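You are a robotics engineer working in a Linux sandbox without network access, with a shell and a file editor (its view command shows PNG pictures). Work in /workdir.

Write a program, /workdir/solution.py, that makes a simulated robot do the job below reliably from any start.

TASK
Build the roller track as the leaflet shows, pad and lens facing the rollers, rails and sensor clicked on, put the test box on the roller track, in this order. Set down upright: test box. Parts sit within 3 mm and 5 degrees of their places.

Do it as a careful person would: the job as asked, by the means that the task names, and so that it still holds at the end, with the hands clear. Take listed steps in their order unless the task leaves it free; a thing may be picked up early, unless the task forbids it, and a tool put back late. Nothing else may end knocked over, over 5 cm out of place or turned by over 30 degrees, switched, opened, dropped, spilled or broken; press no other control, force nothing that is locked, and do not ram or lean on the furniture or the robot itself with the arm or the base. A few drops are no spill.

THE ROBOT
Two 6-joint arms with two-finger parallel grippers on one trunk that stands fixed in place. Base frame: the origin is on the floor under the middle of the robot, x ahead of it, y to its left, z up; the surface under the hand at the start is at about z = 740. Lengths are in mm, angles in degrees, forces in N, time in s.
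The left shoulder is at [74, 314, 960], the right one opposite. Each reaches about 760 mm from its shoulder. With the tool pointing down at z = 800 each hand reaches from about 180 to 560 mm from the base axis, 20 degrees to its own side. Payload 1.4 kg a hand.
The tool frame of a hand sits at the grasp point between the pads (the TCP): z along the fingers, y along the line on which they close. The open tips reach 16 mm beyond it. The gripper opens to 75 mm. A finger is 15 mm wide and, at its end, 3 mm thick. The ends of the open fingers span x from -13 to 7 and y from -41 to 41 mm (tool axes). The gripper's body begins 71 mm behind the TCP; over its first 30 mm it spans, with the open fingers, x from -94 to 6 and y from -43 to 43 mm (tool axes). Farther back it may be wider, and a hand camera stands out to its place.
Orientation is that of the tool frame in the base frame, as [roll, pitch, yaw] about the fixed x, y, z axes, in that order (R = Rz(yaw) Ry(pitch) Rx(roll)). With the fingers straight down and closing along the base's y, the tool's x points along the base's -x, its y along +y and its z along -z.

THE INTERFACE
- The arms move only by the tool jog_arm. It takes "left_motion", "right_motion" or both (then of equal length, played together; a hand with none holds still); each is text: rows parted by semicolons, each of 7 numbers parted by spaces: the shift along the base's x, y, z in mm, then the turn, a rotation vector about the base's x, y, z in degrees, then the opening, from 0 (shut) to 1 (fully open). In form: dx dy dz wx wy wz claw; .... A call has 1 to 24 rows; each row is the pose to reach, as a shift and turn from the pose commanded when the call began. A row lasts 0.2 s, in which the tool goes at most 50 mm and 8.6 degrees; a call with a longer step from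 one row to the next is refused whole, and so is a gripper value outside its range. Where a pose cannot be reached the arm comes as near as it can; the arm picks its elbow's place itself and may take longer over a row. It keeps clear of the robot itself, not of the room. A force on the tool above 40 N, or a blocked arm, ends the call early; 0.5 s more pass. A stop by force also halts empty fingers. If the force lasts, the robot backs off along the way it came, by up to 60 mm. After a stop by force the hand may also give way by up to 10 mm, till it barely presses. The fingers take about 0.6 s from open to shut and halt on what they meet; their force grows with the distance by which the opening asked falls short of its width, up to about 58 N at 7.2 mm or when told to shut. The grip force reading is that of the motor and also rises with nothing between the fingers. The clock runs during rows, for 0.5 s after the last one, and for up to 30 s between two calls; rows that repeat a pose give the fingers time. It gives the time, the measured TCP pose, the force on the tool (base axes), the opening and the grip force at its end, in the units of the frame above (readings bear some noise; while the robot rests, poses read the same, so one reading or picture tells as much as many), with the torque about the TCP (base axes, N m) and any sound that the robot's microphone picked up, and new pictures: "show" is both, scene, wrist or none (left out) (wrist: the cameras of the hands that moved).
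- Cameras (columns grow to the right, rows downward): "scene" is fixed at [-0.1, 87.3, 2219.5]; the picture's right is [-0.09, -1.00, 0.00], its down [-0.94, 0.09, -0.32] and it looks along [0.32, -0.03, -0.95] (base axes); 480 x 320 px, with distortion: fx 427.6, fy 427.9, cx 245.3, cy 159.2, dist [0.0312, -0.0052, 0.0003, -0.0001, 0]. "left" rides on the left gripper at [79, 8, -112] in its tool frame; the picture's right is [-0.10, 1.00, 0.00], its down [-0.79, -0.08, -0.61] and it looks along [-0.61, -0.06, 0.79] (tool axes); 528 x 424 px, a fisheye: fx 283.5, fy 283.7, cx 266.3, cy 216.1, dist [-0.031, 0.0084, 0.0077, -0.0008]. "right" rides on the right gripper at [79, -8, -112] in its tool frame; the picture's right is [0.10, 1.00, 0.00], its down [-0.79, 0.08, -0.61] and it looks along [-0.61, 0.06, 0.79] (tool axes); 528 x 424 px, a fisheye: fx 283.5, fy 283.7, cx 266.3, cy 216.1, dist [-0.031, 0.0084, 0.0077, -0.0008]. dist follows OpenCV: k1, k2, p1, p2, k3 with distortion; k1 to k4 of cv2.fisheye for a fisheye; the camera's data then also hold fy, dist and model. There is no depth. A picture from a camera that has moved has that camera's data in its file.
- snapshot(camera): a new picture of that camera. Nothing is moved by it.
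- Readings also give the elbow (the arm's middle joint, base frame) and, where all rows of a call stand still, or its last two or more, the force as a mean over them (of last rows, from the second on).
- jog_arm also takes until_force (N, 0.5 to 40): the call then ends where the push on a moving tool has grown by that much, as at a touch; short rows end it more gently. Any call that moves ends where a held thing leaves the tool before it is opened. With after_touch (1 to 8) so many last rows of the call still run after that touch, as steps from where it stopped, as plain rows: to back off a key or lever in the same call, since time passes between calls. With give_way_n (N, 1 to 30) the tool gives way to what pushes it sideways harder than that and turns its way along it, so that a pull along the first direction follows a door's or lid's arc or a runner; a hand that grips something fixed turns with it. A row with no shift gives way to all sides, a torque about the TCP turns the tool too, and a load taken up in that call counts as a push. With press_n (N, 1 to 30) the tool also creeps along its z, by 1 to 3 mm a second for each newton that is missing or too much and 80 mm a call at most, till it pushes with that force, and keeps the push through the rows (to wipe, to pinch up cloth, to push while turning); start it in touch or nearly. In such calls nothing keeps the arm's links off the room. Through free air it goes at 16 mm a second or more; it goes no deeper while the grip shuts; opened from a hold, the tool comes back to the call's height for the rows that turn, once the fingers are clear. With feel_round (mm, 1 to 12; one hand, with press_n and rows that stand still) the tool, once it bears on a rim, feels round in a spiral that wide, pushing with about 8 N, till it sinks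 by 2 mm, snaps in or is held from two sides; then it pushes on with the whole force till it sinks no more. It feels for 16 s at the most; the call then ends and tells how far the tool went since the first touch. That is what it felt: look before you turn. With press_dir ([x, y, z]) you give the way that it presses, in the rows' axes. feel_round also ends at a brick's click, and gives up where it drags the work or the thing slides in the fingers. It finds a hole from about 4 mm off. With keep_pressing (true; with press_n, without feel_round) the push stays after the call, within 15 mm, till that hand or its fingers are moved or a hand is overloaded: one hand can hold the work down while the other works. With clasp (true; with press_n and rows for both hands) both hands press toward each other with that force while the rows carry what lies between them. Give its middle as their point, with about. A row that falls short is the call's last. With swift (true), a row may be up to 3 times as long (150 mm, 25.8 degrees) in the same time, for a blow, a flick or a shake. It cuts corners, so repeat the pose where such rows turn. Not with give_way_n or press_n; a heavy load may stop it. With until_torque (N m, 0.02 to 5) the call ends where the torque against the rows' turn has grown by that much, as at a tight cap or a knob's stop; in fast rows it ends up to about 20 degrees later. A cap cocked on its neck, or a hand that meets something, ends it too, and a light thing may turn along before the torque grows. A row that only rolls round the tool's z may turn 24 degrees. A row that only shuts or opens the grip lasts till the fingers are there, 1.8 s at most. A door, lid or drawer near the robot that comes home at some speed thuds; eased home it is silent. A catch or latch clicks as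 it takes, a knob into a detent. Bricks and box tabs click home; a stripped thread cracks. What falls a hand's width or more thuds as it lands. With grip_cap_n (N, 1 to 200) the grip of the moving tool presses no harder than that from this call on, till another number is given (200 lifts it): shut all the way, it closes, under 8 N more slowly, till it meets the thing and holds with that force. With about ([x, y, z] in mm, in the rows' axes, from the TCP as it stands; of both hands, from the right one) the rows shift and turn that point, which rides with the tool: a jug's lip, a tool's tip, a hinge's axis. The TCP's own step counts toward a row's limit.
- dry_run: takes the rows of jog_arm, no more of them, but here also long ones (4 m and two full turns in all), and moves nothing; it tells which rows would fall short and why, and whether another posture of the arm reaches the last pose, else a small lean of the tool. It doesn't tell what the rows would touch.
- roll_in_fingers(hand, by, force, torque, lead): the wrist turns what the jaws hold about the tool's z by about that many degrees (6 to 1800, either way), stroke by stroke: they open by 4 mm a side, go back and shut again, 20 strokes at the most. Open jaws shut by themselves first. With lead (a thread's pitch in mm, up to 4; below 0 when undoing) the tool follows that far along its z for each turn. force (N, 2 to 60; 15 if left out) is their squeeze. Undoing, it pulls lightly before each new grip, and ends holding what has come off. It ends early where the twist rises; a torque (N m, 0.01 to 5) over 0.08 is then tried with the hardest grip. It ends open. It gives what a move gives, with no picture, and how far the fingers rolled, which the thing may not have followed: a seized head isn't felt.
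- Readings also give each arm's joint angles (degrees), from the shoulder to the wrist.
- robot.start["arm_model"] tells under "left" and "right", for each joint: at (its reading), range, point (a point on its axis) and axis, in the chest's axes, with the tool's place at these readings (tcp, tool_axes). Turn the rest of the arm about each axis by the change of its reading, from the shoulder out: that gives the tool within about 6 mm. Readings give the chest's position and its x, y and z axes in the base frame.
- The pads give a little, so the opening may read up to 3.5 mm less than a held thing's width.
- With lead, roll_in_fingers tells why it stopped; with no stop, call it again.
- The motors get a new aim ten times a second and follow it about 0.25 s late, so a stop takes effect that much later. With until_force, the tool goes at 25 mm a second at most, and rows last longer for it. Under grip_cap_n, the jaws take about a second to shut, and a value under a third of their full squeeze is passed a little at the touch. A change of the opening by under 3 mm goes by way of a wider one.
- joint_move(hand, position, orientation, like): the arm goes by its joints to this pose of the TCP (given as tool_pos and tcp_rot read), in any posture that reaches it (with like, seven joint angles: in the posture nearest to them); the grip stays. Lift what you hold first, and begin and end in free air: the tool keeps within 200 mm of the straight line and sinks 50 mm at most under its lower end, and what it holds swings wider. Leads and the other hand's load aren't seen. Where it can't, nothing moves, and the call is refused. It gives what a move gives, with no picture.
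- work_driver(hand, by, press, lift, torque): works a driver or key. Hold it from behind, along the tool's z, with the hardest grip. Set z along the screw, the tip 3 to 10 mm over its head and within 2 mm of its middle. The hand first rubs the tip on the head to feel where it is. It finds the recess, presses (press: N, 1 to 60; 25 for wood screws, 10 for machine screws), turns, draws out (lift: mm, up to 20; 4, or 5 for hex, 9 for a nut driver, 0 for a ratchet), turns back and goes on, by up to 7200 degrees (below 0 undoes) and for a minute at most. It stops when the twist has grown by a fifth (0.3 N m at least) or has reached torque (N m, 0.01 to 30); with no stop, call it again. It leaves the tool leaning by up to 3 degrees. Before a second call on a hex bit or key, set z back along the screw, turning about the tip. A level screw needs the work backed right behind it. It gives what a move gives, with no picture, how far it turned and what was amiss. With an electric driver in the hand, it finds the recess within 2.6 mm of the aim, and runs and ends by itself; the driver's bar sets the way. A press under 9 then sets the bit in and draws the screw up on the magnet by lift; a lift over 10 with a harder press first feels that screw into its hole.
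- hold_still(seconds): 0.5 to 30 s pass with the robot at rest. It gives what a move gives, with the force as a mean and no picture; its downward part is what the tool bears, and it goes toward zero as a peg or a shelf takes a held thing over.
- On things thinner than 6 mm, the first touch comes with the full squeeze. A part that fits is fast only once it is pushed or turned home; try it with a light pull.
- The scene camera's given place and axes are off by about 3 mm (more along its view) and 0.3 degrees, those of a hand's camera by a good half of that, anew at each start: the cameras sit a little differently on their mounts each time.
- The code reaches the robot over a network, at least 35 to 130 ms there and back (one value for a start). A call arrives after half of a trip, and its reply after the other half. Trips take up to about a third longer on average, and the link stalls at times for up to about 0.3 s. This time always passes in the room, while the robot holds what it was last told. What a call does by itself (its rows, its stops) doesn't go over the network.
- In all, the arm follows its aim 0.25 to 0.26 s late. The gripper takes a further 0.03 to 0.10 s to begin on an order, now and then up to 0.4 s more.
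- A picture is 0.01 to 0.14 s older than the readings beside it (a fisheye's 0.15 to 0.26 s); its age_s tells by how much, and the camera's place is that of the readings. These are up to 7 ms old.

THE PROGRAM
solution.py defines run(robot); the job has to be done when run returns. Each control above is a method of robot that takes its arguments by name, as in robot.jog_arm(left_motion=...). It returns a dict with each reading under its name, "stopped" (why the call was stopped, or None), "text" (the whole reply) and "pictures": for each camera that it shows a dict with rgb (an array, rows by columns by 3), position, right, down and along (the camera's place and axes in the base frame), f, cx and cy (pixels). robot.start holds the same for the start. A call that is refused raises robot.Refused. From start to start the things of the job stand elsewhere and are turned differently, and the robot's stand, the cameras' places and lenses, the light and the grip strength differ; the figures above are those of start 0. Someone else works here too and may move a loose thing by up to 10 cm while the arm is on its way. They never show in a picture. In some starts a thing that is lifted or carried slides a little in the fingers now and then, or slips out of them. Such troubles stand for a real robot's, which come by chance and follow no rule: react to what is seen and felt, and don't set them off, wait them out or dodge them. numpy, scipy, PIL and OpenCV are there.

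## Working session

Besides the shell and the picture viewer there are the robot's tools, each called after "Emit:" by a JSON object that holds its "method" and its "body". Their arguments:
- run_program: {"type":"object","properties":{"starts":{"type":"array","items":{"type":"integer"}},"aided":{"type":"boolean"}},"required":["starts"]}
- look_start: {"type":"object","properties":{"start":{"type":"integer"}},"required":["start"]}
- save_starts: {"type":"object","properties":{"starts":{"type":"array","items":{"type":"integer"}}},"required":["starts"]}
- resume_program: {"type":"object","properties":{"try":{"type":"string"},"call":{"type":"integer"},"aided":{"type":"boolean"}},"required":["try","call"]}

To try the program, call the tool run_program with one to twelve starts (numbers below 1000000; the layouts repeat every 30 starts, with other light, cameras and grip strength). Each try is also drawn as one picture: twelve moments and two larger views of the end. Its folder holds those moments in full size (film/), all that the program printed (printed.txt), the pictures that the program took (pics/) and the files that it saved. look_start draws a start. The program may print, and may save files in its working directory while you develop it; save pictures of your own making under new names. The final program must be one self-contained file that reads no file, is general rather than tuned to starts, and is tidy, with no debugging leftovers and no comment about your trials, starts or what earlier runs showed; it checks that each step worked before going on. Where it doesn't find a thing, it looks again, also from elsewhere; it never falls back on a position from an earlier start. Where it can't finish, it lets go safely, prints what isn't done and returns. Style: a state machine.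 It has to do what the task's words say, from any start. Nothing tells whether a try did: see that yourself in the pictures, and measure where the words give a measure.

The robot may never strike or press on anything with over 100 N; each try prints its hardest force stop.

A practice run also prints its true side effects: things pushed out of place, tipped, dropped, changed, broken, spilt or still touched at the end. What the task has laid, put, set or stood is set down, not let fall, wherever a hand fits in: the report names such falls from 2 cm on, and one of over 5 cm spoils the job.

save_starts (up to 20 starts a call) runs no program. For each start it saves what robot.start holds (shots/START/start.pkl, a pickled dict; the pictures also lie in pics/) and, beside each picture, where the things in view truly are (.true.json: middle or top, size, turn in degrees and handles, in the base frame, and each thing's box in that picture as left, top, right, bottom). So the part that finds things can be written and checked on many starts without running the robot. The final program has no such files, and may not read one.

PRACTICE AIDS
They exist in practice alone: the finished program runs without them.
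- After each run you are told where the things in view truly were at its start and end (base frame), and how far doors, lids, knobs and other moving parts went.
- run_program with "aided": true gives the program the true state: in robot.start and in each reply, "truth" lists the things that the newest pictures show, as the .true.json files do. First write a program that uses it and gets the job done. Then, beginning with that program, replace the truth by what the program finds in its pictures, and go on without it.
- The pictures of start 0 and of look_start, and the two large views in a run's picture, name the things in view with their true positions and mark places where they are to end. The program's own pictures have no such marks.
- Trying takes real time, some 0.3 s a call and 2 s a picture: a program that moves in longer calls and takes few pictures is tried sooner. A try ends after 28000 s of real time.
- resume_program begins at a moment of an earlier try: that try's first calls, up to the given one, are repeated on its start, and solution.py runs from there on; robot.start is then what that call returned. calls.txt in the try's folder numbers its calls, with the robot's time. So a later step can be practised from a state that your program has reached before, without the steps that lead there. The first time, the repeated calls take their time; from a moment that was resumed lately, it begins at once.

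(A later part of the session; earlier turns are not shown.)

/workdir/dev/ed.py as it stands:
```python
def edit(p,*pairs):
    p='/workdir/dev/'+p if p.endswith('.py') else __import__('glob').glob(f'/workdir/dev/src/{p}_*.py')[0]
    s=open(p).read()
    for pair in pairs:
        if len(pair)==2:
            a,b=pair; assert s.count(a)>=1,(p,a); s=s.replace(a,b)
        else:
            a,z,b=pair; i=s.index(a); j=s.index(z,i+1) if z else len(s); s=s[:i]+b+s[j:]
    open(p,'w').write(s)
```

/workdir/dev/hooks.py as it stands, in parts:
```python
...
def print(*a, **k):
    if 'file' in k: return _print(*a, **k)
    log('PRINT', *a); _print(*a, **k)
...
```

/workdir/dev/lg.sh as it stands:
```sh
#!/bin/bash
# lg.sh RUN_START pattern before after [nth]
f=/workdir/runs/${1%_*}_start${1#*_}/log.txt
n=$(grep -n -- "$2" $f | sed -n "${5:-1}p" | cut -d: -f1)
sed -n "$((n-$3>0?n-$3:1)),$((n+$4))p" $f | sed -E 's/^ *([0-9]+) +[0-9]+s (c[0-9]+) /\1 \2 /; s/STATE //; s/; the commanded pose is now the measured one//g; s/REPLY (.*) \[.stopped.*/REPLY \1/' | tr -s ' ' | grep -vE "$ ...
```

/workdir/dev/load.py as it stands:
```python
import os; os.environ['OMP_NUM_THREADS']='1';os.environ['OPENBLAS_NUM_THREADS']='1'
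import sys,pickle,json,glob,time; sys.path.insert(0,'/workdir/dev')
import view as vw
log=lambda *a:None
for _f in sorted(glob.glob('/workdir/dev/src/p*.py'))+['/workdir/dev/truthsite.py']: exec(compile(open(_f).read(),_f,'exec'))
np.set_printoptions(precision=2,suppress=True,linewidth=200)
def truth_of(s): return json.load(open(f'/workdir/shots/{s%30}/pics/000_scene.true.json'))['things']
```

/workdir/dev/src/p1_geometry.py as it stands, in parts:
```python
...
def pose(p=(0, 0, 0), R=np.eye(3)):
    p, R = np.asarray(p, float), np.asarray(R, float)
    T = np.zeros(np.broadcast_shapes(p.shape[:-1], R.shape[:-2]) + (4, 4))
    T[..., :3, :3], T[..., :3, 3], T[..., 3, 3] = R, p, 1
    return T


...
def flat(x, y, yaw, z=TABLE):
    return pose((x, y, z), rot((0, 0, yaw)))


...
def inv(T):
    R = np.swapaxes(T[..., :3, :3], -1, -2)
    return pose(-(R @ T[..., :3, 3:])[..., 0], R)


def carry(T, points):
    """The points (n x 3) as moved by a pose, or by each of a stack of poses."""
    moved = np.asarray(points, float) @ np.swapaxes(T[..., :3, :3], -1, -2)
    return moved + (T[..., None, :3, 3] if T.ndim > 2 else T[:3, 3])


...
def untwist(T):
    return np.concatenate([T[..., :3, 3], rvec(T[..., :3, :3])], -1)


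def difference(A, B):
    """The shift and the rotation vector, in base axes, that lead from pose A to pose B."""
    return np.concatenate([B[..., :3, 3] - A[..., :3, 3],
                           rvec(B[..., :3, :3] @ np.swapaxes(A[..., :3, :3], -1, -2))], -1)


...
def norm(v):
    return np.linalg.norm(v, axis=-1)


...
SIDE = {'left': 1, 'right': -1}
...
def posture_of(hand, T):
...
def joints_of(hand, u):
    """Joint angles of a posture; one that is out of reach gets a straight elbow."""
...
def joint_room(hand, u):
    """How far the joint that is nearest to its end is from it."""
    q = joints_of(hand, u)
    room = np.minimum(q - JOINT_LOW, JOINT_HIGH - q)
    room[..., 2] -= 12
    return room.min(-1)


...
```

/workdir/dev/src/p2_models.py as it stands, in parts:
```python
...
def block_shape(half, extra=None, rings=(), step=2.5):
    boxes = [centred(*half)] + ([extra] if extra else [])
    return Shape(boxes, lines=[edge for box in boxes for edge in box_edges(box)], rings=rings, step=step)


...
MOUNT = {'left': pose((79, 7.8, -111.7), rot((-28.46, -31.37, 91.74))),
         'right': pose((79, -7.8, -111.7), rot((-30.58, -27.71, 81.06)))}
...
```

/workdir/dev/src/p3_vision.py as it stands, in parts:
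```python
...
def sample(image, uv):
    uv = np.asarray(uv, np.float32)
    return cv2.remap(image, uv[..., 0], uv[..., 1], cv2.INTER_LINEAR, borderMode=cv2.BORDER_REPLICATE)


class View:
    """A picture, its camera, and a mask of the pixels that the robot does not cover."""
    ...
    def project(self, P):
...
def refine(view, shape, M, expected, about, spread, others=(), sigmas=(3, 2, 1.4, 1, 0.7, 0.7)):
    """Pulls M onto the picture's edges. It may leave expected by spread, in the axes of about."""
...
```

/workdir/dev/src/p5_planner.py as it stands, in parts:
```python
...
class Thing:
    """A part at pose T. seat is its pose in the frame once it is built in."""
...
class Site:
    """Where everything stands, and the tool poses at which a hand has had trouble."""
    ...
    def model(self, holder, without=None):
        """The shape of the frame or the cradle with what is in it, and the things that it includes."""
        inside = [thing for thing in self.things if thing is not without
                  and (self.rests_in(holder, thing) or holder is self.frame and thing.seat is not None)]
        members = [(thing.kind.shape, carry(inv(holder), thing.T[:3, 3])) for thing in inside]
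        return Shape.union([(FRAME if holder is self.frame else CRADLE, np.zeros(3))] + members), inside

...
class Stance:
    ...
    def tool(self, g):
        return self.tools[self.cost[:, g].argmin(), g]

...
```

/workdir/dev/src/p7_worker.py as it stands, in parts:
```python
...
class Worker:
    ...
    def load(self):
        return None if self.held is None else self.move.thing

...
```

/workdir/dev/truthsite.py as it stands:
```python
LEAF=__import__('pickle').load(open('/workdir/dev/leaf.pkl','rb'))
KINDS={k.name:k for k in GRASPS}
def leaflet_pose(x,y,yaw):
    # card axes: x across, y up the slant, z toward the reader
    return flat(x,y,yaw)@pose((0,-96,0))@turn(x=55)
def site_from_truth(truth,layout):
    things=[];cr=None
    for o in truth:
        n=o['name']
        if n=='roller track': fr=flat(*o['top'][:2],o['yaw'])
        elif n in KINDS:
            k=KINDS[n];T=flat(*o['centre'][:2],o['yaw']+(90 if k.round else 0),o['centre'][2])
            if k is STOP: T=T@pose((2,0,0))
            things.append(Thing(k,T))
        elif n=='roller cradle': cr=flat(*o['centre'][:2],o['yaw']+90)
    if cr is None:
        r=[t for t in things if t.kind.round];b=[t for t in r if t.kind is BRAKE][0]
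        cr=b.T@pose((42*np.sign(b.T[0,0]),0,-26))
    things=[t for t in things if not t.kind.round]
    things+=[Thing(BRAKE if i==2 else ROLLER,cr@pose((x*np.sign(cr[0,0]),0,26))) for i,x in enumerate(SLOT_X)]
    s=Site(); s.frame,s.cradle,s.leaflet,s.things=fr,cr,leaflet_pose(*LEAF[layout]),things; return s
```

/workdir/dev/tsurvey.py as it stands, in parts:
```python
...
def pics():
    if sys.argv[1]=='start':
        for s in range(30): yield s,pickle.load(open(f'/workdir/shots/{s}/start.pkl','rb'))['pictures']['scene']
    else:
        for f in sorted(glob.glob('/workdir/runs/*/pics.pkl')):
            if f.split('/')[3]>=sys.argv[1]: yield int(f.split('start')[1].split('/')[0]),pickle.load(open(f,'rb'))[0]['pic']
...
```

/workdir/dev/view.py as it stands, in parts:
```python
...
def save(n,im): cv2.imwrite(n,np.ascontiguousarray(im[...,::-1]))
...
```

View /tmp/a.png

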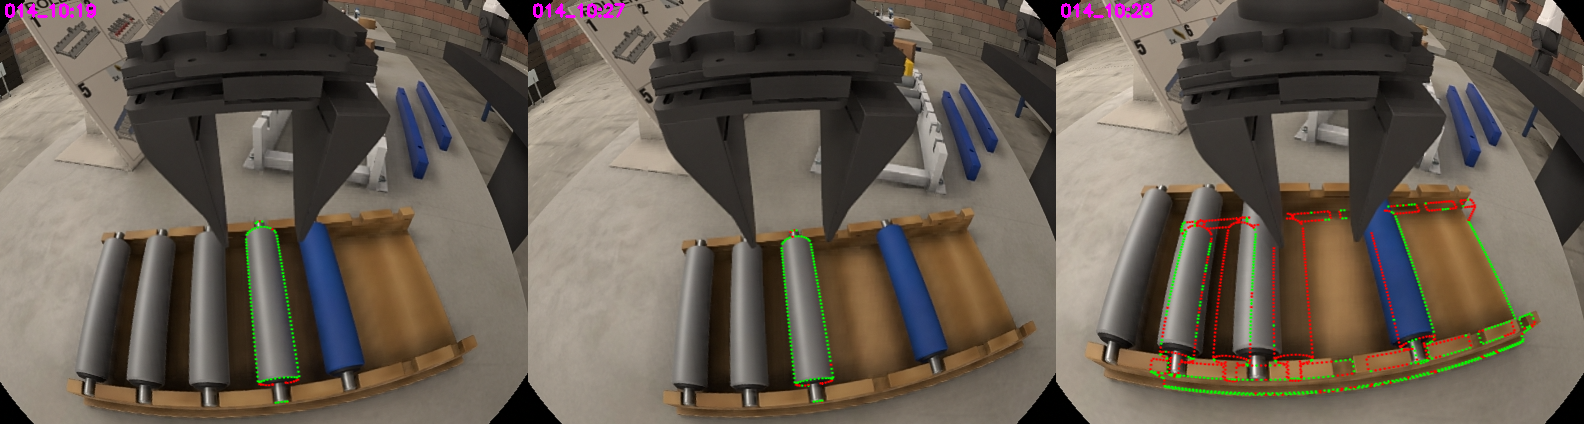

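```bash
cd /workdir/dev; cat > t7.py <<'EOF'
from load import *
for st in (10,17,0,22):
    P=pickle.load(open(f'/workdir/runs/014_start{st}/pics.pkl','rb'))
    out=[]
    for h in SIDE:
        D=[(i,inv(p['read'])@View(p['pic']).T) for i,p in enumerate(P) if p['cam']==h]
        med=np.median([untwist(inv(MOUNT[h])@M) for i,M in D],0)
        for i,M in D:
            d=untwist(inv(MOUNT[h])@M)-med; out.append(norm(d[:3]))
            p=P[i]
            if norm(d[:3])>2.0: print(st,i,h,p['step'],d,'age',p['pic'].get('age_s'),'room %.0f'%joint_room(h,posture_of(h,p['read'])),'elbow %.0f'%joints_of(h,posture_of(h,p['read']))[2], 'aim-read',difference(p['read'],p['aim']))
    print(st,np.percentile(out,[50,90,99]))
EOF
python3 t7.py | cut -c1-200; python3 - <<'EOF'
import pickle
L=pickle.load(open('/workdir/runs/004_start24/log.pkl','rb'))
x=L[0]; print([k for k in x[2].keys()] if isinstance(x[2],dict) else type(x[2])); print(x[2].get('text','')[:600])
EOF
```

```text
10 27 left approach [-0.03 -1.86  0.91 -0.09 -0.3  -0.04] age 0.231 room -4 elbow 22 aim-read [ 4.37  1.28  1.25 -0.08 -0.89 -0.09]
10 28 left approach [-1.02 -2.4   1.43  0.01 -0.44 -0.41] age 0.258 room 0 elbow 26 aim-read [ 2.47  0.4   4.72 -0.   -0.48 -0.16]
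10 [0.82 1.45 2.73]
17 32 left push_home [-0.35 -6.16  2.58  0.03  0.05  0.1 ] age 0.203 room 42 elbow 68 aim-read [-25.59  17.02 -43.26   3.53   6.33  -0.21]
17 [0.35 0.84 1.44]
0 1 left survey [-1.12 -1.22 -1.52 -0.06 -0.21 -0.06] age 0.194 room 25 elbow 80 aim-read [-0.96 -1.66 -2.08 -0.01  0.05 -0.14]
0 5 left approach [-0.49 -1.06 -2.2  -0.16 -0.05  0.02] age 0.175 room 43 elbow 107 aim-read [ 2.19  1.12 -0.02  0.43 -0.31  0.1 ]
0 14 left grasp [-0.42 -1.28 -1.91 -0.18 -0.01 -0.04] age 0.197 room 43 elbow 97 aim-read [-3.4   1.97 -3.01  0.26  0.35  0.33]
0 15 left grasp [-0.67 -0.89 -1.79 -0.11  0.08 -0.02] age 0.191 room 43 elbow 98 aim-read [-2.27  0.22 -0.3   0.16  0.14 -0.11]
0 20 left approach [-0.72 -0.94 -1.87 -0.12  0.02  0.09] age 0.2 room 22 elbow 59 aim-read [0.83 1.51 1.96 0.18 0.   0.29]
0 27 left grasp [-0.62 -1.26 -1.55 -0.14 -0.06  0.05] age 0.176 room 35 elbow 61 aim-read [-1.35 -0.42 -4.69  0.04  0.34  0.1 ]
0 34 left look_again [ 2.09 -0.31 -1.19  0.01 -0.   -0.1 ] age 0.203 room 25 elbow 69 aim-read [-0.74 -0.21  1.24  0.03 -0.16 -0.26]
0 36 left grasp [ 2.93  0.8   1.09  0.04 -0.21  0.11] age 0.17 room 18 elbow 62 aim-read [ 1.52 -1.41 -2.53 -0.1  -0.34  0.1 ]
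0 42 left grasp [ 2.14  0.14  0.06  0.03 -0.11  0.01] age 0.199 room 22 elbow 63 aim-read [ 1.53  0.35 -1.96 -0.27 -0.08 -0.2 ]
0 48 left approach [-0.8  -0.98 -1.57 -0.17  0.03 -0.01] age 0.172 room 34 elbow 82 aim-read [-0.46  2.51  2.17  0.17 -0.46  0.63]
0 49 left grasp [-0.74 -1.01 -2.07 -0.1   0.   -0.04] age 0.195 room 35 elbow 85 aim-read [-2.34 -0.04 -3.99  0.03  0.13 -0.1 ]
0 55 left approach [ 2.01 -0.94 -0.16  0.07 -0.07 -0.14] age 0.193 room 44 elbow 119 aim-read [-0.51  0.51  1.44 -0.38 -0.32 -0.35]
0 56 left grasp [ 1.82 -0.83 -0.05 -0.02  0.   -0.05] age 0.18 room 42 elbow 121 aim-read [-1.61  1.05 -2.14 -0.05  0.17 -0.06]
0 57 left bring [ 2.1  -0.39 -0.49  0.06 -0.03 -0.1 ] age 0.196 room 14 elbow 40 aim-read [ 1.39 -1.41  3.41 -0.98 -0.5  -0.16]
0 58 left align [ 2.19 -1.07 -0.05 -0.04 -0.07 -0.01] age 0.185 room 22 elbow 48 aim-read [ 1.2  -1.1   5.85 -0.6  -0.77 -0.03]
0 59 left find_seat [ 2.25 -0.99 -0.52  0.06 -0.03 -0.11] age 0.173 room 24 elbow 50 aim-read [-5.72  6.97 -4.37  1.75  1.54  0.48]
0 60 left push_home [ 2.29 -0.41 -0.48  0.06 -0.09 -0.07] age 0.189 room 25 elbow 51 aim-read [ -9.78  10.65 -22.93   3.69   2.85   0.61]
0 61 left verify [ 2.31 -1.11 -0.52 -0.03 -0.03 -0.07] age 0.187 room 10 elbow 36 aim-read [-1.94  0.17 -2.22 -0.06  0.35  0.04]
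0 [0.67 2.22 2.62]
22 38 left approach [ 0.7  -1.49 -1.24  0.02 -0.06 -0.01] age 0.207 room 23 elbow 58 aim-read [ 0.3   2.15  2.81  0.05 -0.16 -0.04]
22 [0.52 1.06 1.77]
['stopped', 'text', 'taken', 'pictures']
taken
```

```bash
cd /workdir/dev; cat > part.sh <<'EOF'
#!/bin/bash
# part.sh RUN_START name : the moves of one part
awk -v n="$2" '/STATE approach/{on=($0~n)} on' /workdir/runs/${1%_*}_start${1#*_}/log.txt | grep -E "${G:-approach|feet|PRINT|snap|STATE (find_seat|push_home|press)|seated|press }" | sed -E 's/^ *([0-9]+) +[0-9]+s c[0-9]+ //; s/STATE //; s/; the commanded pose is now the measured one//g; s/REPLY None//; s/turn//; s/feet//' | tr -s ' ' | cut -c1-${W:-170}
EOF
chmod +x part.sh; for s in 22 20 8 3 0; do echo == $s; ./part.sh 014_$s sensor | tr '\n' ';' | cut -c1-2200; echo; done
```

```text
== 22
p79 approach photo sensor right seat [ 582.6 -160.9 765. ] [ 558.8 -201.3 823. ] tool [ 0.4 -0.4 -0.8] [ 0.6 0. -0.8] grasp [0. 0. 9.] [ 0. 0.6 -0.8];p84 [ -2.6 -11.2 48.2] [-2. 0. -0.5];p85 [ 0.7 -2.4 17.2] [0.1 0.8 0.9];p85 find_seat;p86 [ 3.6 -3.3 6.5] [-4.5 0. -0.7];p86 push_home;p87 [2.5 1.6 7.1] [ 0.2 -0.3 0. ];p88 [2.2 1.7 7.1] [ 0.9 -0.5 -0.2];p89 [1.9 1.1 7.1] [ 1.1 -0.9 -0.2];p90 [1.6 0.3 7. ] [ 0.8 -1.2 -0.2];p90 PRINT push_home: the right arm stopped: stopped in row 10 (right hand): the arm was blocked;p91 [ -2.7 -10. 36.4] [-2.3 -0.6 0.5];p92 [-0.1 -9.2 6.8] [-2.4 -0.1 0.6];p93 [ 0.4 -7.5 7.3] [-1.8 0.1 0.5];p94 [ 1.1 -6.2 9.9] [-1.6 -0. 0.2];p95 [ 0.7 -4.5 12.1] [-1.2 0.1 0.2];p95 find_seat;p96 [ 2.2 -6.9 6.6] [-1.8 -0.2 0. ];p96 PRINT find_seat: the photo sensor does not find its pins;p97 [ 0.1 0.5 49.8] [ 2.9 -0.4 -0.4];p98 [-1. -4.5 10.7] [-0.2 0.3 1.1];p99 [ 0.3 -3.9 12.8] [-0.6 0.1 0.7];p100 [ 1.1 -0.8 16.4] [-0.1 -0.2 -0.2];p100 find_seat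;p101 [ 0.3 -3.8 -2.4] [-4.8 0.3 -0.4];p101 push_home;p101 ['heard: snap', 'stops so far: 1'];p102 [-0.3 -1.3 -2.8] [-0.7 0.7 -0.2];p103 seated [ 0.1 -0. -0.3 -1.6 -0.9 -0.8];

== 20
p83 approach photo sensor right seat [ 263.7 -325.5 765. ] [559.5 0.5 823. ] tool [ 0. -0.6 -0.8] [ 0. 0.6 -0.8] grasp [ 0. 0. 18.] [-0.6 0. -0.8];p86 [-0.9 -0.8 51.3] [ 0.2 -0.6 0.1];p87 [-1.3 0.3 17.1] [ 0.2 2.9 -0.2];p87 find_seat;p88 [ 0.9 3. 15.5] [-0.1 1. -0.8];p89 [-0.9 -0.9 15.6] [0.2 0.7 0.3];p90 [-1.2 -0. 15.9] [ 0.2 0.8 -0.1];p91 [-0.8 0.2 15.9] [0.1 0.9 0. ];p92 [ 0.1 0.4 15.8] [ 0.1 0.9 -0.1];p92 PRINT find_seat: the photo sensor does not find its pins;p93 [ 0.2 2.1 47.4] [ 0.2 -0.2 -0.3];p94 [ 0.6 1.3 16.5] [ 0.2 -0.1 0. ];p94 find_seat;p95 [-0.4 1.2 15.9] [-0. 1. -0.4];p96 [-0.1 0.3 15.8] [ 0.3 0.8 -0. ];p97 [ 0.3 0.6 15.6] [ 0.2 0.6 -0.4];p98 [-0.4 0.3 15.7] [0.5 0.7 0.2];p99 [-0.1 0. 15.6] [-0. 0.7 0. ];p99 PRINT find_seat: the photo sensor does not find its pins;p100 [ 1.5 -0.4 45.1] [-0.4 -0.5 -0.3];p101 [ 0.5 -0.8 15.6] [-0.3 0.2 -0. ];p101 find_seat;p102 [-1.1 0.6 15.7] [ 0.2 0.9 -0.2];p103 [-0.1 0.8 15.7] [0.3 0.9 0.1];p104 [-0.4 -0.3 15.7] [ 0.2 0.9 -0.2];p105 [-0.4 0.1 15.7] [0.3 0.8 0. ];p106 [-0.8 0.4 15.7] [0.2 0.9 0. ];p106 PRINT find_seat: the photo sensor does not find its pins;p107 [ 1.7 2.9 49.2] [ 0.7 -0.3 -0. ];p108 seated [ 2.2 -2.1 0. 0. 0. -0.7];p108 approach photo sensor right via [240.9 -2.9 765. ] [ 240. -100. 765.] tool [-0.3 0.2 -0.9] [-0.3 -0.2 -0.9] grasp [0. 0. 9.] [-0.3 0. -0.9];p111 [ 0.7 1.4 44.4] [-0. 1. 0.1];p112 seated [ 1.8 -0.8 0. 0. 0. 0.3];p112 approach photo sensor right seat [241.9 -99.8 765. ] [559.5 0.5 823. ] tool [-0.3 0.5 -0.8] [ 0.6 -0. -0.8] grasp [0. 0. 9.] [ 0. 0.6 -0.8];p115 [ 0.9 -3.1 44.3] [-2.2 -1.5 0.3];p116 [-0.2 0.4 11.9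] [-0.1 -0. 0.1];p116 find_seat;p117 [ 1.3 -1.5 1.9] [-0.9 0.2 -0.3];p117 push_home;p117 ['heard: snap'];p118 [ 0.8 -1. 0.6] [-0.1 0. 0. ];p119 seated [ 0.1 -0.5 0.9 -0. -1. 0.8];

== 8
p86 approach photo sensor right seat [ 564.1 -264.8 765. ] [ 550.7 -106.3 823. ] tool [ 0.2 0.3 -0.9] [ 0.4 0. -0.9] grasp [0. 0. 9.] [ 0. 0.4 -0.9];p89 [ 9. 2.6 46.1] [-1.3 -1.2 -0.1];p90 [ 1.9 2.2 13.9] [-0.7 -0.1 -0.4];p90 find_seat;p91 [ 1.7 -3.3 10. ] [-1. -0.4 -0.4];p92 [ 0.6 -0.6 -0.9] [-1.7 -0.2 0.2];p92 push_home;p92 ['heard: snap'];p93 [-0. 0.8 -1. ] [-0.3 0.2 0.1];p94 seated [ 0.5 -1. 0.5 -0.5 -0. -0.2];

== 3
p83 approach photo sensor right seat [ 270.8 -420.5 765. ] [ 504.9 -100.1 823. ] tool [-0.1 -0.1 -1. ] [ 0. 0.1 -1. ] grasp [ 0. 0. 18.] [-0.1 0. -1. ];p86 [ 4. -0.3 39. ] [ 0.1 1.6 -0.1];p87 [ 0.3 1.4 16. ] [0.3 0.2 0.2];p87 find_seat;p88 [ 1.2 -0.4 2.1] [-0.2 -0.6 -0. ];p88 push_home;p88 ['heard: snap'];p89 [ 0.4 0.2 -4.5] [-0.1 1.1 0.4];p90 seated [-0.5 0.2 -0.9 0. -0.1 0.9];

== 0
p82 approach photo sensor right seat [ 529.4 -176. 765. ] [603.4 -9.9 823. ] tool [ 0.7 -0.2 -0.7] [ 0.7 0. -0.7] grasp [0. 0. 9.] [ 0. 0.7 -0.7];p85 [ 2.6 -3.4 40.5] [-3.5 -0.4 0.3];p86 [-0.5 -0.2 11. ] [ 4.1 -0. 0.4];p87 [-4.9 1.2 21.2] [4.1 0.4 0.6];p88 [ 3.5 10.4 11.2] [ 1.7 -0.2 -0.2];p89 [ 5. -8.1 12.8] [-4. -0.5 -0.6];p89 find_seat;p89 ['heard: snap'];p90 [0.3 0.1 0.3] [ 0.4 -0.2 -0.1];p90 push_home;p91 [ 0.3 -0.6 0.4] [ 0.2 -0.1 -0. ];p92 seated [ 0.3 -0.3 -0.5 -0.7 -0.7 0.5];
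```

```bash
cd /workdir/dev; N=2 S=2 C='(140,100,400,340)' python3 pp.py 014_22:86 014_22:90 014_22:92 014_20:87 014_20:92 014_20:116 014_0:86 014_0:87 014_0:88
```

```text
(no output)
```

View /tmp/a.png

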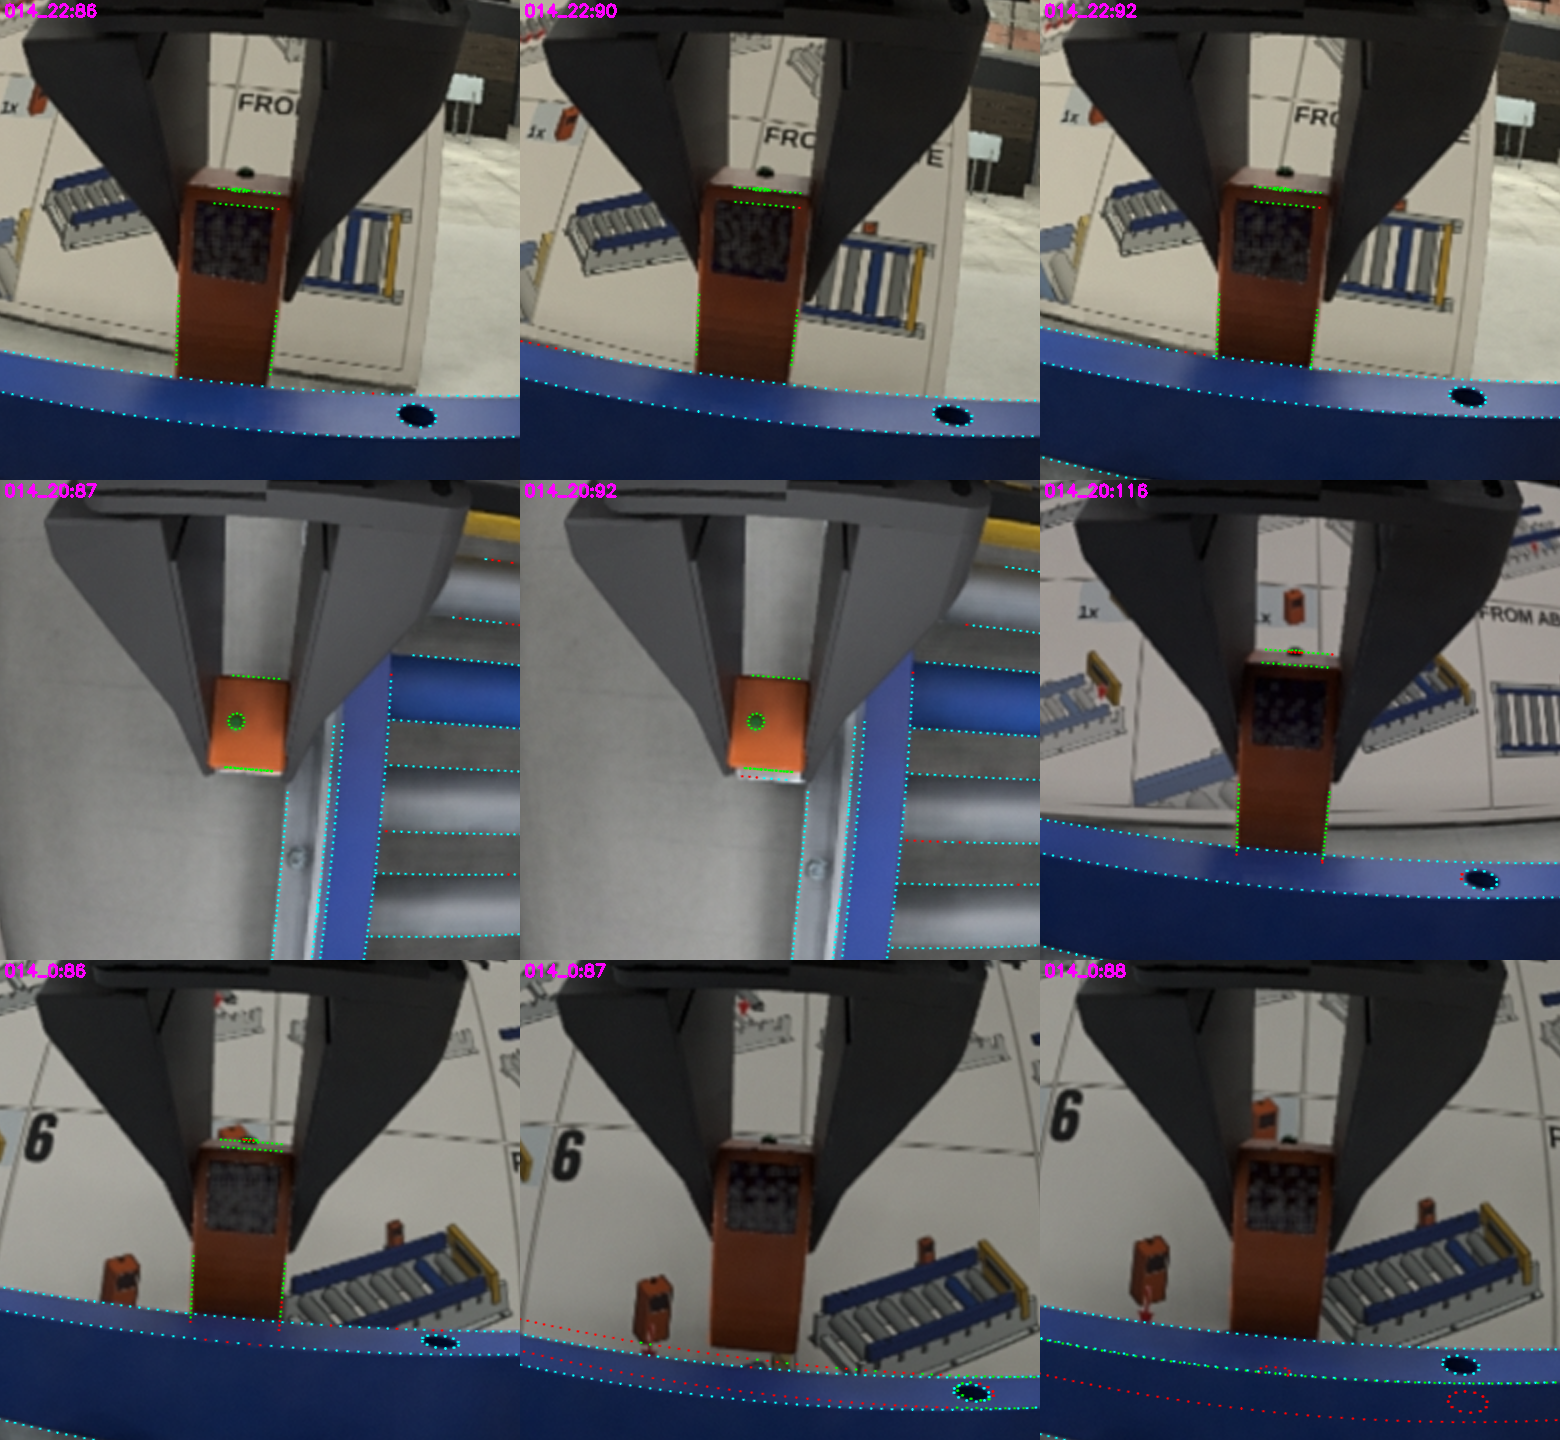

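```bash
cd /workdir/dev; N=3 python3 pp.py 014_0:85 014_0:87 014_0:88 014_0:91 014_22:86 014_8:91; X='colour' ./lg.sh 014_0 'p85 ' 0 18 | cut -c1-90
```

```text
431 c250 p85 fit n312 0.83 of 101 [ 2.6 -0.3 1.5 0. 3.1 -0. ]
431 c250 p85 fit n5344 0.72 of 725 [-4.7 0.7 -2.8 -0.2 -0.7 0.7]
431 c250 p85 feet [ 2.6 -3.4 40.5] turn [-3.5 -0.4 0.3]
431 c250 p85 align
434 c252 p86 fit n312 0.73 of 66 [ 1.8 -0. -1. 0. -4.3 -0. ]
434 c252 p86 fit n5344 0.69 of 738 [-3.2 0.1 -1.9 0.2 -0.2 0.4]
434 c252 p86 feet [-0.5 -0.2 11. ] turn [ 4.1 -0. 0.4]
435 c254 p87 fit n312 0.82 of 72 [ 0.4 0. -1.5 0. -3.2 -0. ]
435 c254 p87 fit n5344 0.29 of 692 [ 3.4 -3.4 -1.7 -1.8 1.4 1.1]
435 c254 p87 fit n5344 0.67 of 742 [ 3.3 -3.4 3.4 0.6 0.8 0.1]
435 c254 p87 feet [-4.9 1.2 21.2] turn [4.1 0.4 0.6]
438 c256 p88 fit n312 0.59 of 100 [-6.6 -0.3 7.2 0. -1.9 -0. ]
438 c256 p88 fit n5344 0.26 of 752 [ 1.7 0.6 -2.2 4.2 0.9 1.7]
438 c256 p88 fit n5344 0.67 of 759 [-6.2 2.5 -3.5 -0.5 -0.5 0.2]
438 c256 p88 feet [ 3.5 10.4 11.2] turn [ 1.7 -0.2 -0.2]
```

View /tmp/a.png

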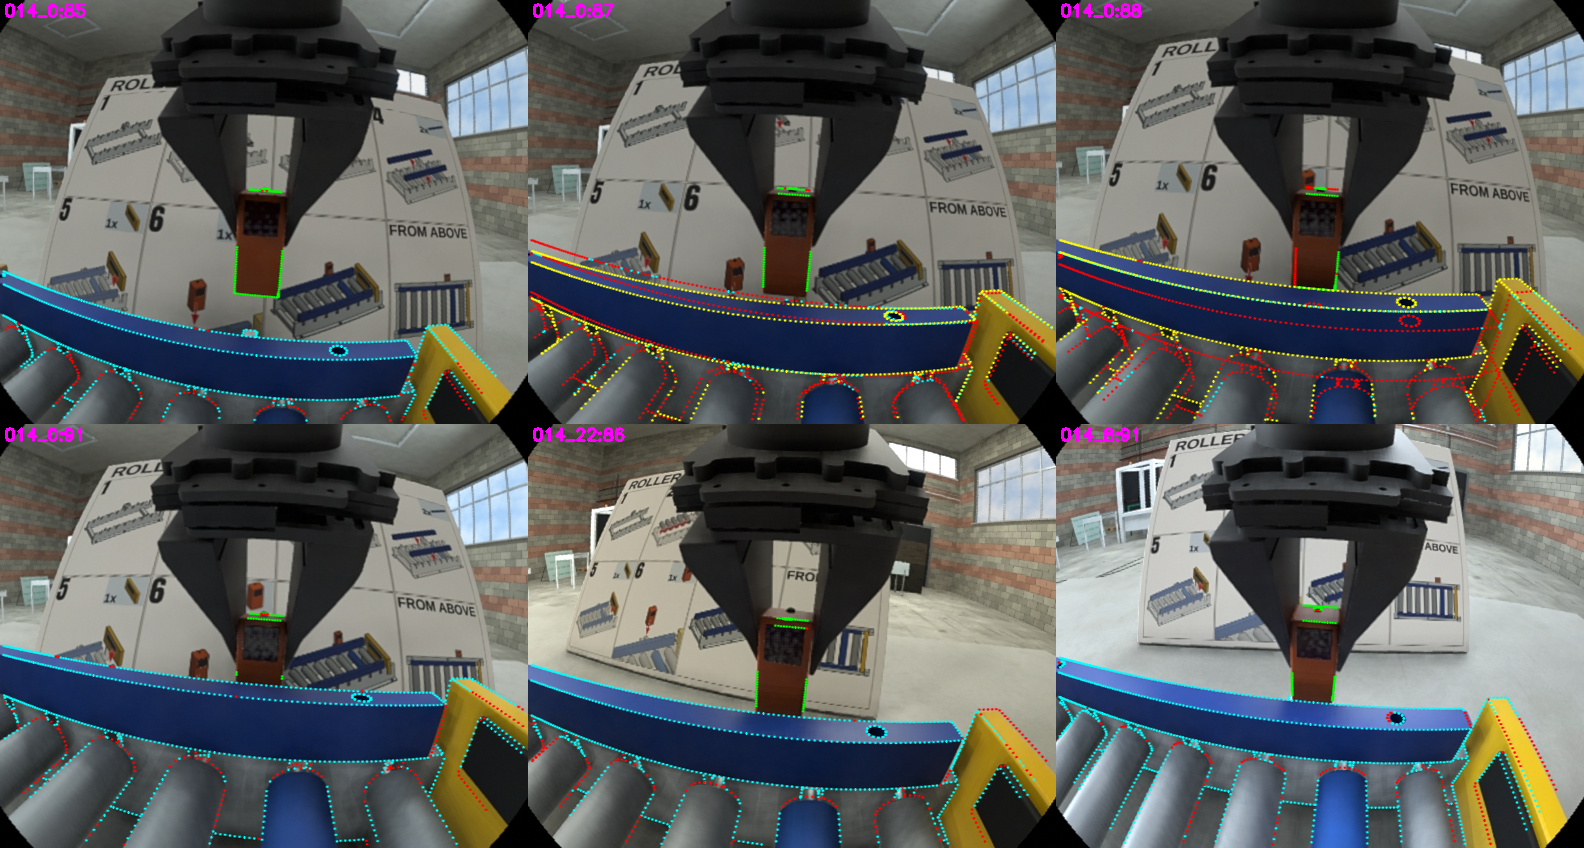

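```bash
cd /workdir/dev; cat > t7.py <<'EOF'
from load import *
ims=[]
def face(v,M,o,a,b,na,nb,s=8):
    A,B=np.meshgrid(np.arange(-na*s,na*s)/s,np.arange(nb*s,-nb*s,-1)/s)
    P=np.array(o)+A[...,None]*a+B[...,None]*b
    im=np.clip(sample(v.rgb.astype('f4'),v.project(carry(M,P.reshape(-1,3))).reshape(*A.shape,2))*1.5,0,255).astype('u1').copy()
    for k in range(-30,31,5):
        cv2.line(im,(0,(nb-k)*s),(8,(nb-k)*s),(0,255,0),1); cv2.line(im,((na+k)*s,0),((na+k)*s,8),(0,255,0),1)
    return im
for st in (0,22,8,20,3):
    P=pickle.load(open(f'/workdir/runs/014_start{st}/pics.pkl','rb'))
    for i,p in enumerate(P):
        s=p.get('state')
        if s and p['step']=='verify' and s['things'][s['target']][0]=='photo sensor' and s['place'][2,3]>800:
            v=View(p['pic']); M=inv(p['T'])@s['frame']@pose((63,100,83))
            print(st,i,inv(M)[:3,3],[o for o in p['truth'] if o['name']=='photo sensor'][0]['centre'])
            ims.append(np.vstack([face(v,M,(0,-9,0),np.eye(3)[0],np.eye(3)[2],16,32),face(v,M,(0,0,25),np.eye(3)[0],np.eye(3)[1],16,16)]))
vw.save('/tmp/a.png',np.hstack(ims))
EOF
python3 t7.py
```

```text
0 92 [   7.78 -133.51  125.06] [605.0, -4.0, 823.0]
22 103 [   5.57 -122.63  118.62] [555.0, -204.0, 823.0]
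8 94 [  10.45 -122.12  153.54] [555.0, -104.0, 823.0]
20 119 [   2.08 -128.81  127.2 ] [555.0, -4.0, 823.0]
3 90 [-70.16  -6.66 213.7 ] [505.0, -104.0, 823.0]
```

View /tmp/a.png

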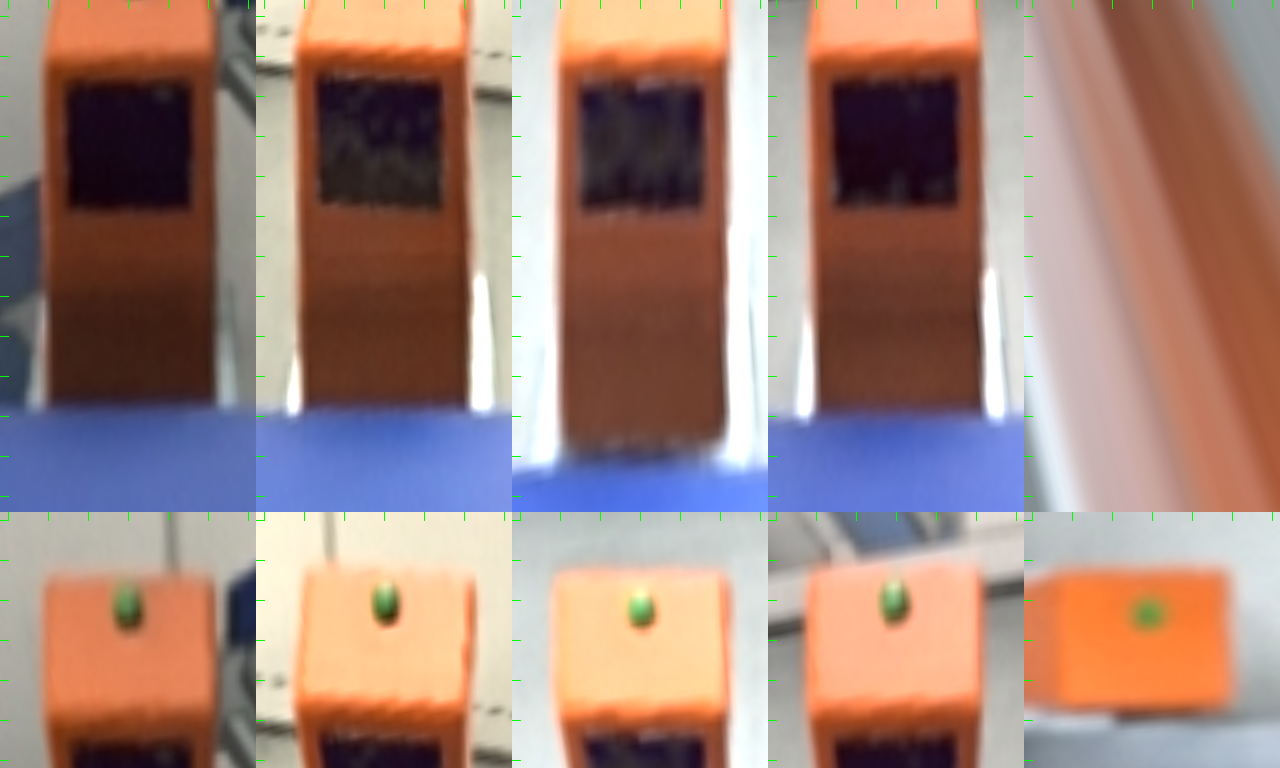

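```bash
cd /workdir/dev; cat > /tmp/e.py <<'EOF'
import sys; sys.path.insert(0,'/workdir/dev')
from ed import edit
edit('p2',("block_shape((10.6, 8.8, 25), rings=[(2, (0, 3, 26), 1.8)], step=1.2),","block_shape((10.6, 8.7, 24.8), (-7.7, 7.7, -9.5, -8.7, 6.5, 22.2), [(2, (0, 3, 25.6), 1.8)], 1.2),"))
EOF
python3 /tmp/e.py; cat > thand.py <<'EOF'
from load import *
def view_of(p):
    v=View(p['pic']); v.T=p['T']; v.free=np.unpackbits(p['free'])[:v.free.size].reshape(v.free.shape); return v
def site_of(s):
    site=Site(); site.frame,site.cradle,site.leaflet=s['frame'],s['cradle'],s['leaflet']; site.things=[Thing(KINDS[n],T,seat) for n,T,seat in s['things']]; return site
if __name__=='__main__':
  name=sys.argv[1]
  for r in sys.argv[2:]:
    n,st=r.split('_'); P=pickle.load(open(f'/workdir/runs/{n}_start{st}/pics.pkl','rb')); first=None
    fr=[o for o in truth_of(int(st)) if o['name']=='roller track'][0]; F=flat(*fr['top'][:2],-90)
    for i,p in enumerate(P):
        s=p.get('state')
        if not s or s['held'] is None: first=None; continue
        if name not in s['things'][s['target']][0] or 'T0' not in p: continue
        k=KINDS[s['things'][s['target']][0]]; site=site_of(s); th=site.things[s['target']]
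        if first is None: first=s['held']; held={}; cnt=0; print(r,i,'grasp z',inv(first)[:3,2],'y',inv(first)[:3,1])
        cnt+=1
        if cnt>4: continue
        v=view_of(p); about=inv(p['mount']); tool=F@inv(s['frame'])@p['T']@about
        c=[np.array(o['centre']) for o in p['truth'] if o['name']==k.name]
        if not c: continue
        c=min(c,key=lambda c:norm(c-(tool@first)[:3,3]))
        others=[(site.model(site.frame,th)[0],inv(v.T)@site.frame)]
        err=lambda H:((tool@H)[:3,3]-c)@F[:3,:3]
        out=[err(first)]
        for j,sp in enumerate([(1,1,1,.5,.8,.5),(5,1.5,5,.5,5,.5)]):
            f=refine(v,k.shape,about@held.get(j,first),about@first,about,sp,others); held[j]=p['mount']@f.M
            out+=['|',err(held[j]),'%.1f %.2f'%(untwist(held[j]@inv(first))[4],f.share)]
        np.set_printoptions(precision=1,sign=' '); print('  ',i,*out)
EOF
python3 thand.py sensor 014_0 014_22 014_8 014_20 014_3
```

```text
014_0 85 grasp z [ 0.    0.71 -0.71] y [-1. -0. -0.]
   85 [ 0.1  1.3  3.4] | [ 0.3  0.9  2.1] 0.1 0.57 | [ 0.5 -1.4  1.2] 6.1 0.75
   86 [ 1.1  0.1  0.6] | [ 1.3  0.1 -0.4] -0.2 0.50 | [ 1.4 -2.5 -3.1] -1.5 0.73
   87 [-1.   2.4  6.9] | [-0.7  1.9  5.8] -0.1 0.51 | [-0.7  1.7  3.1] -1.6 0.79
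   88 [-0.3  1.7  3.1] | [ 0.   1.3  1.9] -0.0 0.51 | [ 0.1 -1.2 -0.3] -1.4 0.76
014_22 84 grasp z [ 0.   0.6 -0.8] y [-1. -0. -0.]
   84 [-0.3 10.5 -2.1] | [-1.  10.3 -2.2] -0.2 0.55 | [-1.3  0.   0.8] 0.7 0.77
   85 [ 1.  10.7 -2.1] | [ 0.4 10.7 -2.2] -0.3 0.53 | [ 0.4  0.1  0.4] 0.6 0.76
   86 [ 0.6 10.6 -2.8] | [-0.  10.5 -2.9] -0.2 0.61 | [-0.2 -0.8 -0.2] 1.2 0.78
   87 [ 1.2 10.3 -1.1] | [ 0.6 10.3 -1.2] -0.2 0.63 | [ 0.5 -1.1  0.5] 1.3 0.79
014_8 89 grasp z [ 0.   0.4 -0.9] y [-1. -0. -0.]
   89 [ 0.4 -0.8  1.3] | [ 0.5 -0.4  1. ] -0.2 0.81 | [ 0.5  0.3  0.5] 0.1 0.81
   90 [-0.2 -1.3  1.8] | [-0.1 -0.9  1.5] -0.1 0.80 | [-0.1 -0.2  0.9] 0.2 0.81
   91 [-0.5 -0.4  0.5] | [-0.4 -0.5  0.3] 0.3 0.82 | [-0.4 -0.4 -0.1] 1.4 0.82
   92 [-0.7  0.1  0.3] | [-0.5  0.   0.3] 0.4 0.77 | [-0.5 -0.2 -0.1] 2.3 0.79
014_20 86 grasp z [-0.6  0.  -0.8] y [ 0.  1.  0.]
   86 [-1.3  0.5  4.3] | [-1.   0.2  4.3] 0.0 0.86 | [-1.2  0.2  4.4] 0.3 0.86
   87 [-1.   0.5  4.7] | [-0.6  0.2  4.6] 0.0 0.86 | [-0.6  0.3  3.7] 0.1 0.86
   88 [-1.4  0.3  4.6] | [-1.1  0.1  4.6] 0.0 0.86 | [-1.2  0.1  4.5] 0.3 0.86
   89 [-1.3  0.4  4.5] | [-1.   0.1  4.5] 0.0 0.86 | [-1.1  0.1  4.5] 0.3 0.86
014_20 115 grasp z [ 0.   0.6 -0.8] y [-1. -0. -0.]
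   115 [-0.  -1.6  2. ] | [ 0.2 -1.4  2.3] 0.0 0.81 | [ 0.2 -2.6  2.4] 1.1 0.82
   116 [ 0.7 -1.7 -0.4] | [ 0.8 -1.7  0. ] 0.1 0.75 | [ 0.8 -2.  -0. ] 0.7 0.75
   117 [ 0.2 -1.1 -0.3] | [ 0.4 -1.1  0.1] 0.2 0.77 | [ 0.4 -1.5  0.1] 0.7 0.77
   118 [ 0.5 -0.8  0.3] | [ 0.7 -0.8  0.7] 0.1 0.75 | [ 0.7 -1.3  0.8] 0.5 0.75
014_3 86 grasp z [-0.1  0.  -1. ] y [ 0.  1.  0.]
   86 [-1.   0.6 -0.3] | [-0.5  0.4 -0.5] -0.2 0.79 | [ 1.4  0.6 -4.2] 1.7 0.82
   87 [-1.7  0.2  0.2] | [-1.2 -0.1  0.1] -0.1 0.78 | [ 0.2  0.1 -2.6] 1.3 0.80
   88 [-2.1  0.7  1. ] | [-1.7  0.4  1. ] -0.0 0.80 | [-0.4  0.5 -1.2] 1.2 0.80
   89 [-2.   0.2  1.1] | [-1.6 -0.1  1. ] -0.0 0.80 | [-0.1  0.1 -2.4] 2.8 0.81
```

```bash
cd /workdir/dev; grep -n 'STATE find_seat' ../runs/014_start20/log.txt ../runs/014_start22/log.txt | cut -c1-90; cat > ../solution.py <<'EOF'
def run(robot):
    keep=lambda r:print(' | '.join(l for l in r['text'].split('\n') if not l.startswith(('left_joint','right_joint','left_elbow','right_elbow','chest','left_w','left_g','left_tcp','left_tool','right_grip','right_wrist_t')))[:700])
    keep(robot.hold_still(seconds=0.5))
    keep(robot.jog_arm(right_motion='0 0 0 0 0 0 0;0 0 0 0 0 0 0', press_n=8, press_dir=[0,0,-1], feel_round=6))
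    keep(robot.jog_arm(right_motion='0 0 0 0 0 0 0;0 0 0 0 0 0 0'))
    z=lambda r:print(r['left_tool_pos'],r['stopped'],[l for l in r['text'].split('\n') if 'short' in l or 'command' in l])
    z(robot.jog_arm(left_motion='0 0 0 0 0 0 1'))
    z(robot.jog_arm(left_motion=';'.join(f'0 {40*i} 0 0 0 0 1' for i in range(1,10))))
    z(robot.jog_arm(left_motion='0 0 0 0 0 0 1'))
    z(robot.jog_arm(left_motion='0 -40 0 0 0 0 1'))
EOF
```

```text
../runs/014_start20/log.txt:326:  274  511s c172 p60 STATE find_seat
../runs/014_start20/log.txt:373:  310  593s c196 p69 STATE find_seat
../runs/014_start20/log.txt:494:  421  797s c255 p87 STATE find_seat
../runs/014_start20/log.txt:527:  464  863s c275 p94 STATE find_seat
../runs/014_start20/log.txt:560:  507  921s c295 p101 STATE find_seat
../runs/014_start20/log.txt:675:  608 1057s c347 p116 STATE find_seat
../runs/014_start22/log.txt:316:  296  541s c172 p57 STATE find_seat
../runs/014_start22/log.txt:355:  330  610s c192 p64 STATE find_seat
../runs/014_start22/log.txt:480:  431  819s c249 p85 STATE find_seat
../runs/014_start22/log.txt:533:  464  887s c271 p95 STATE find_seat
../runs/014_start22/log.txt:564:  480  915s c282 p100 STATE find_seat
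```

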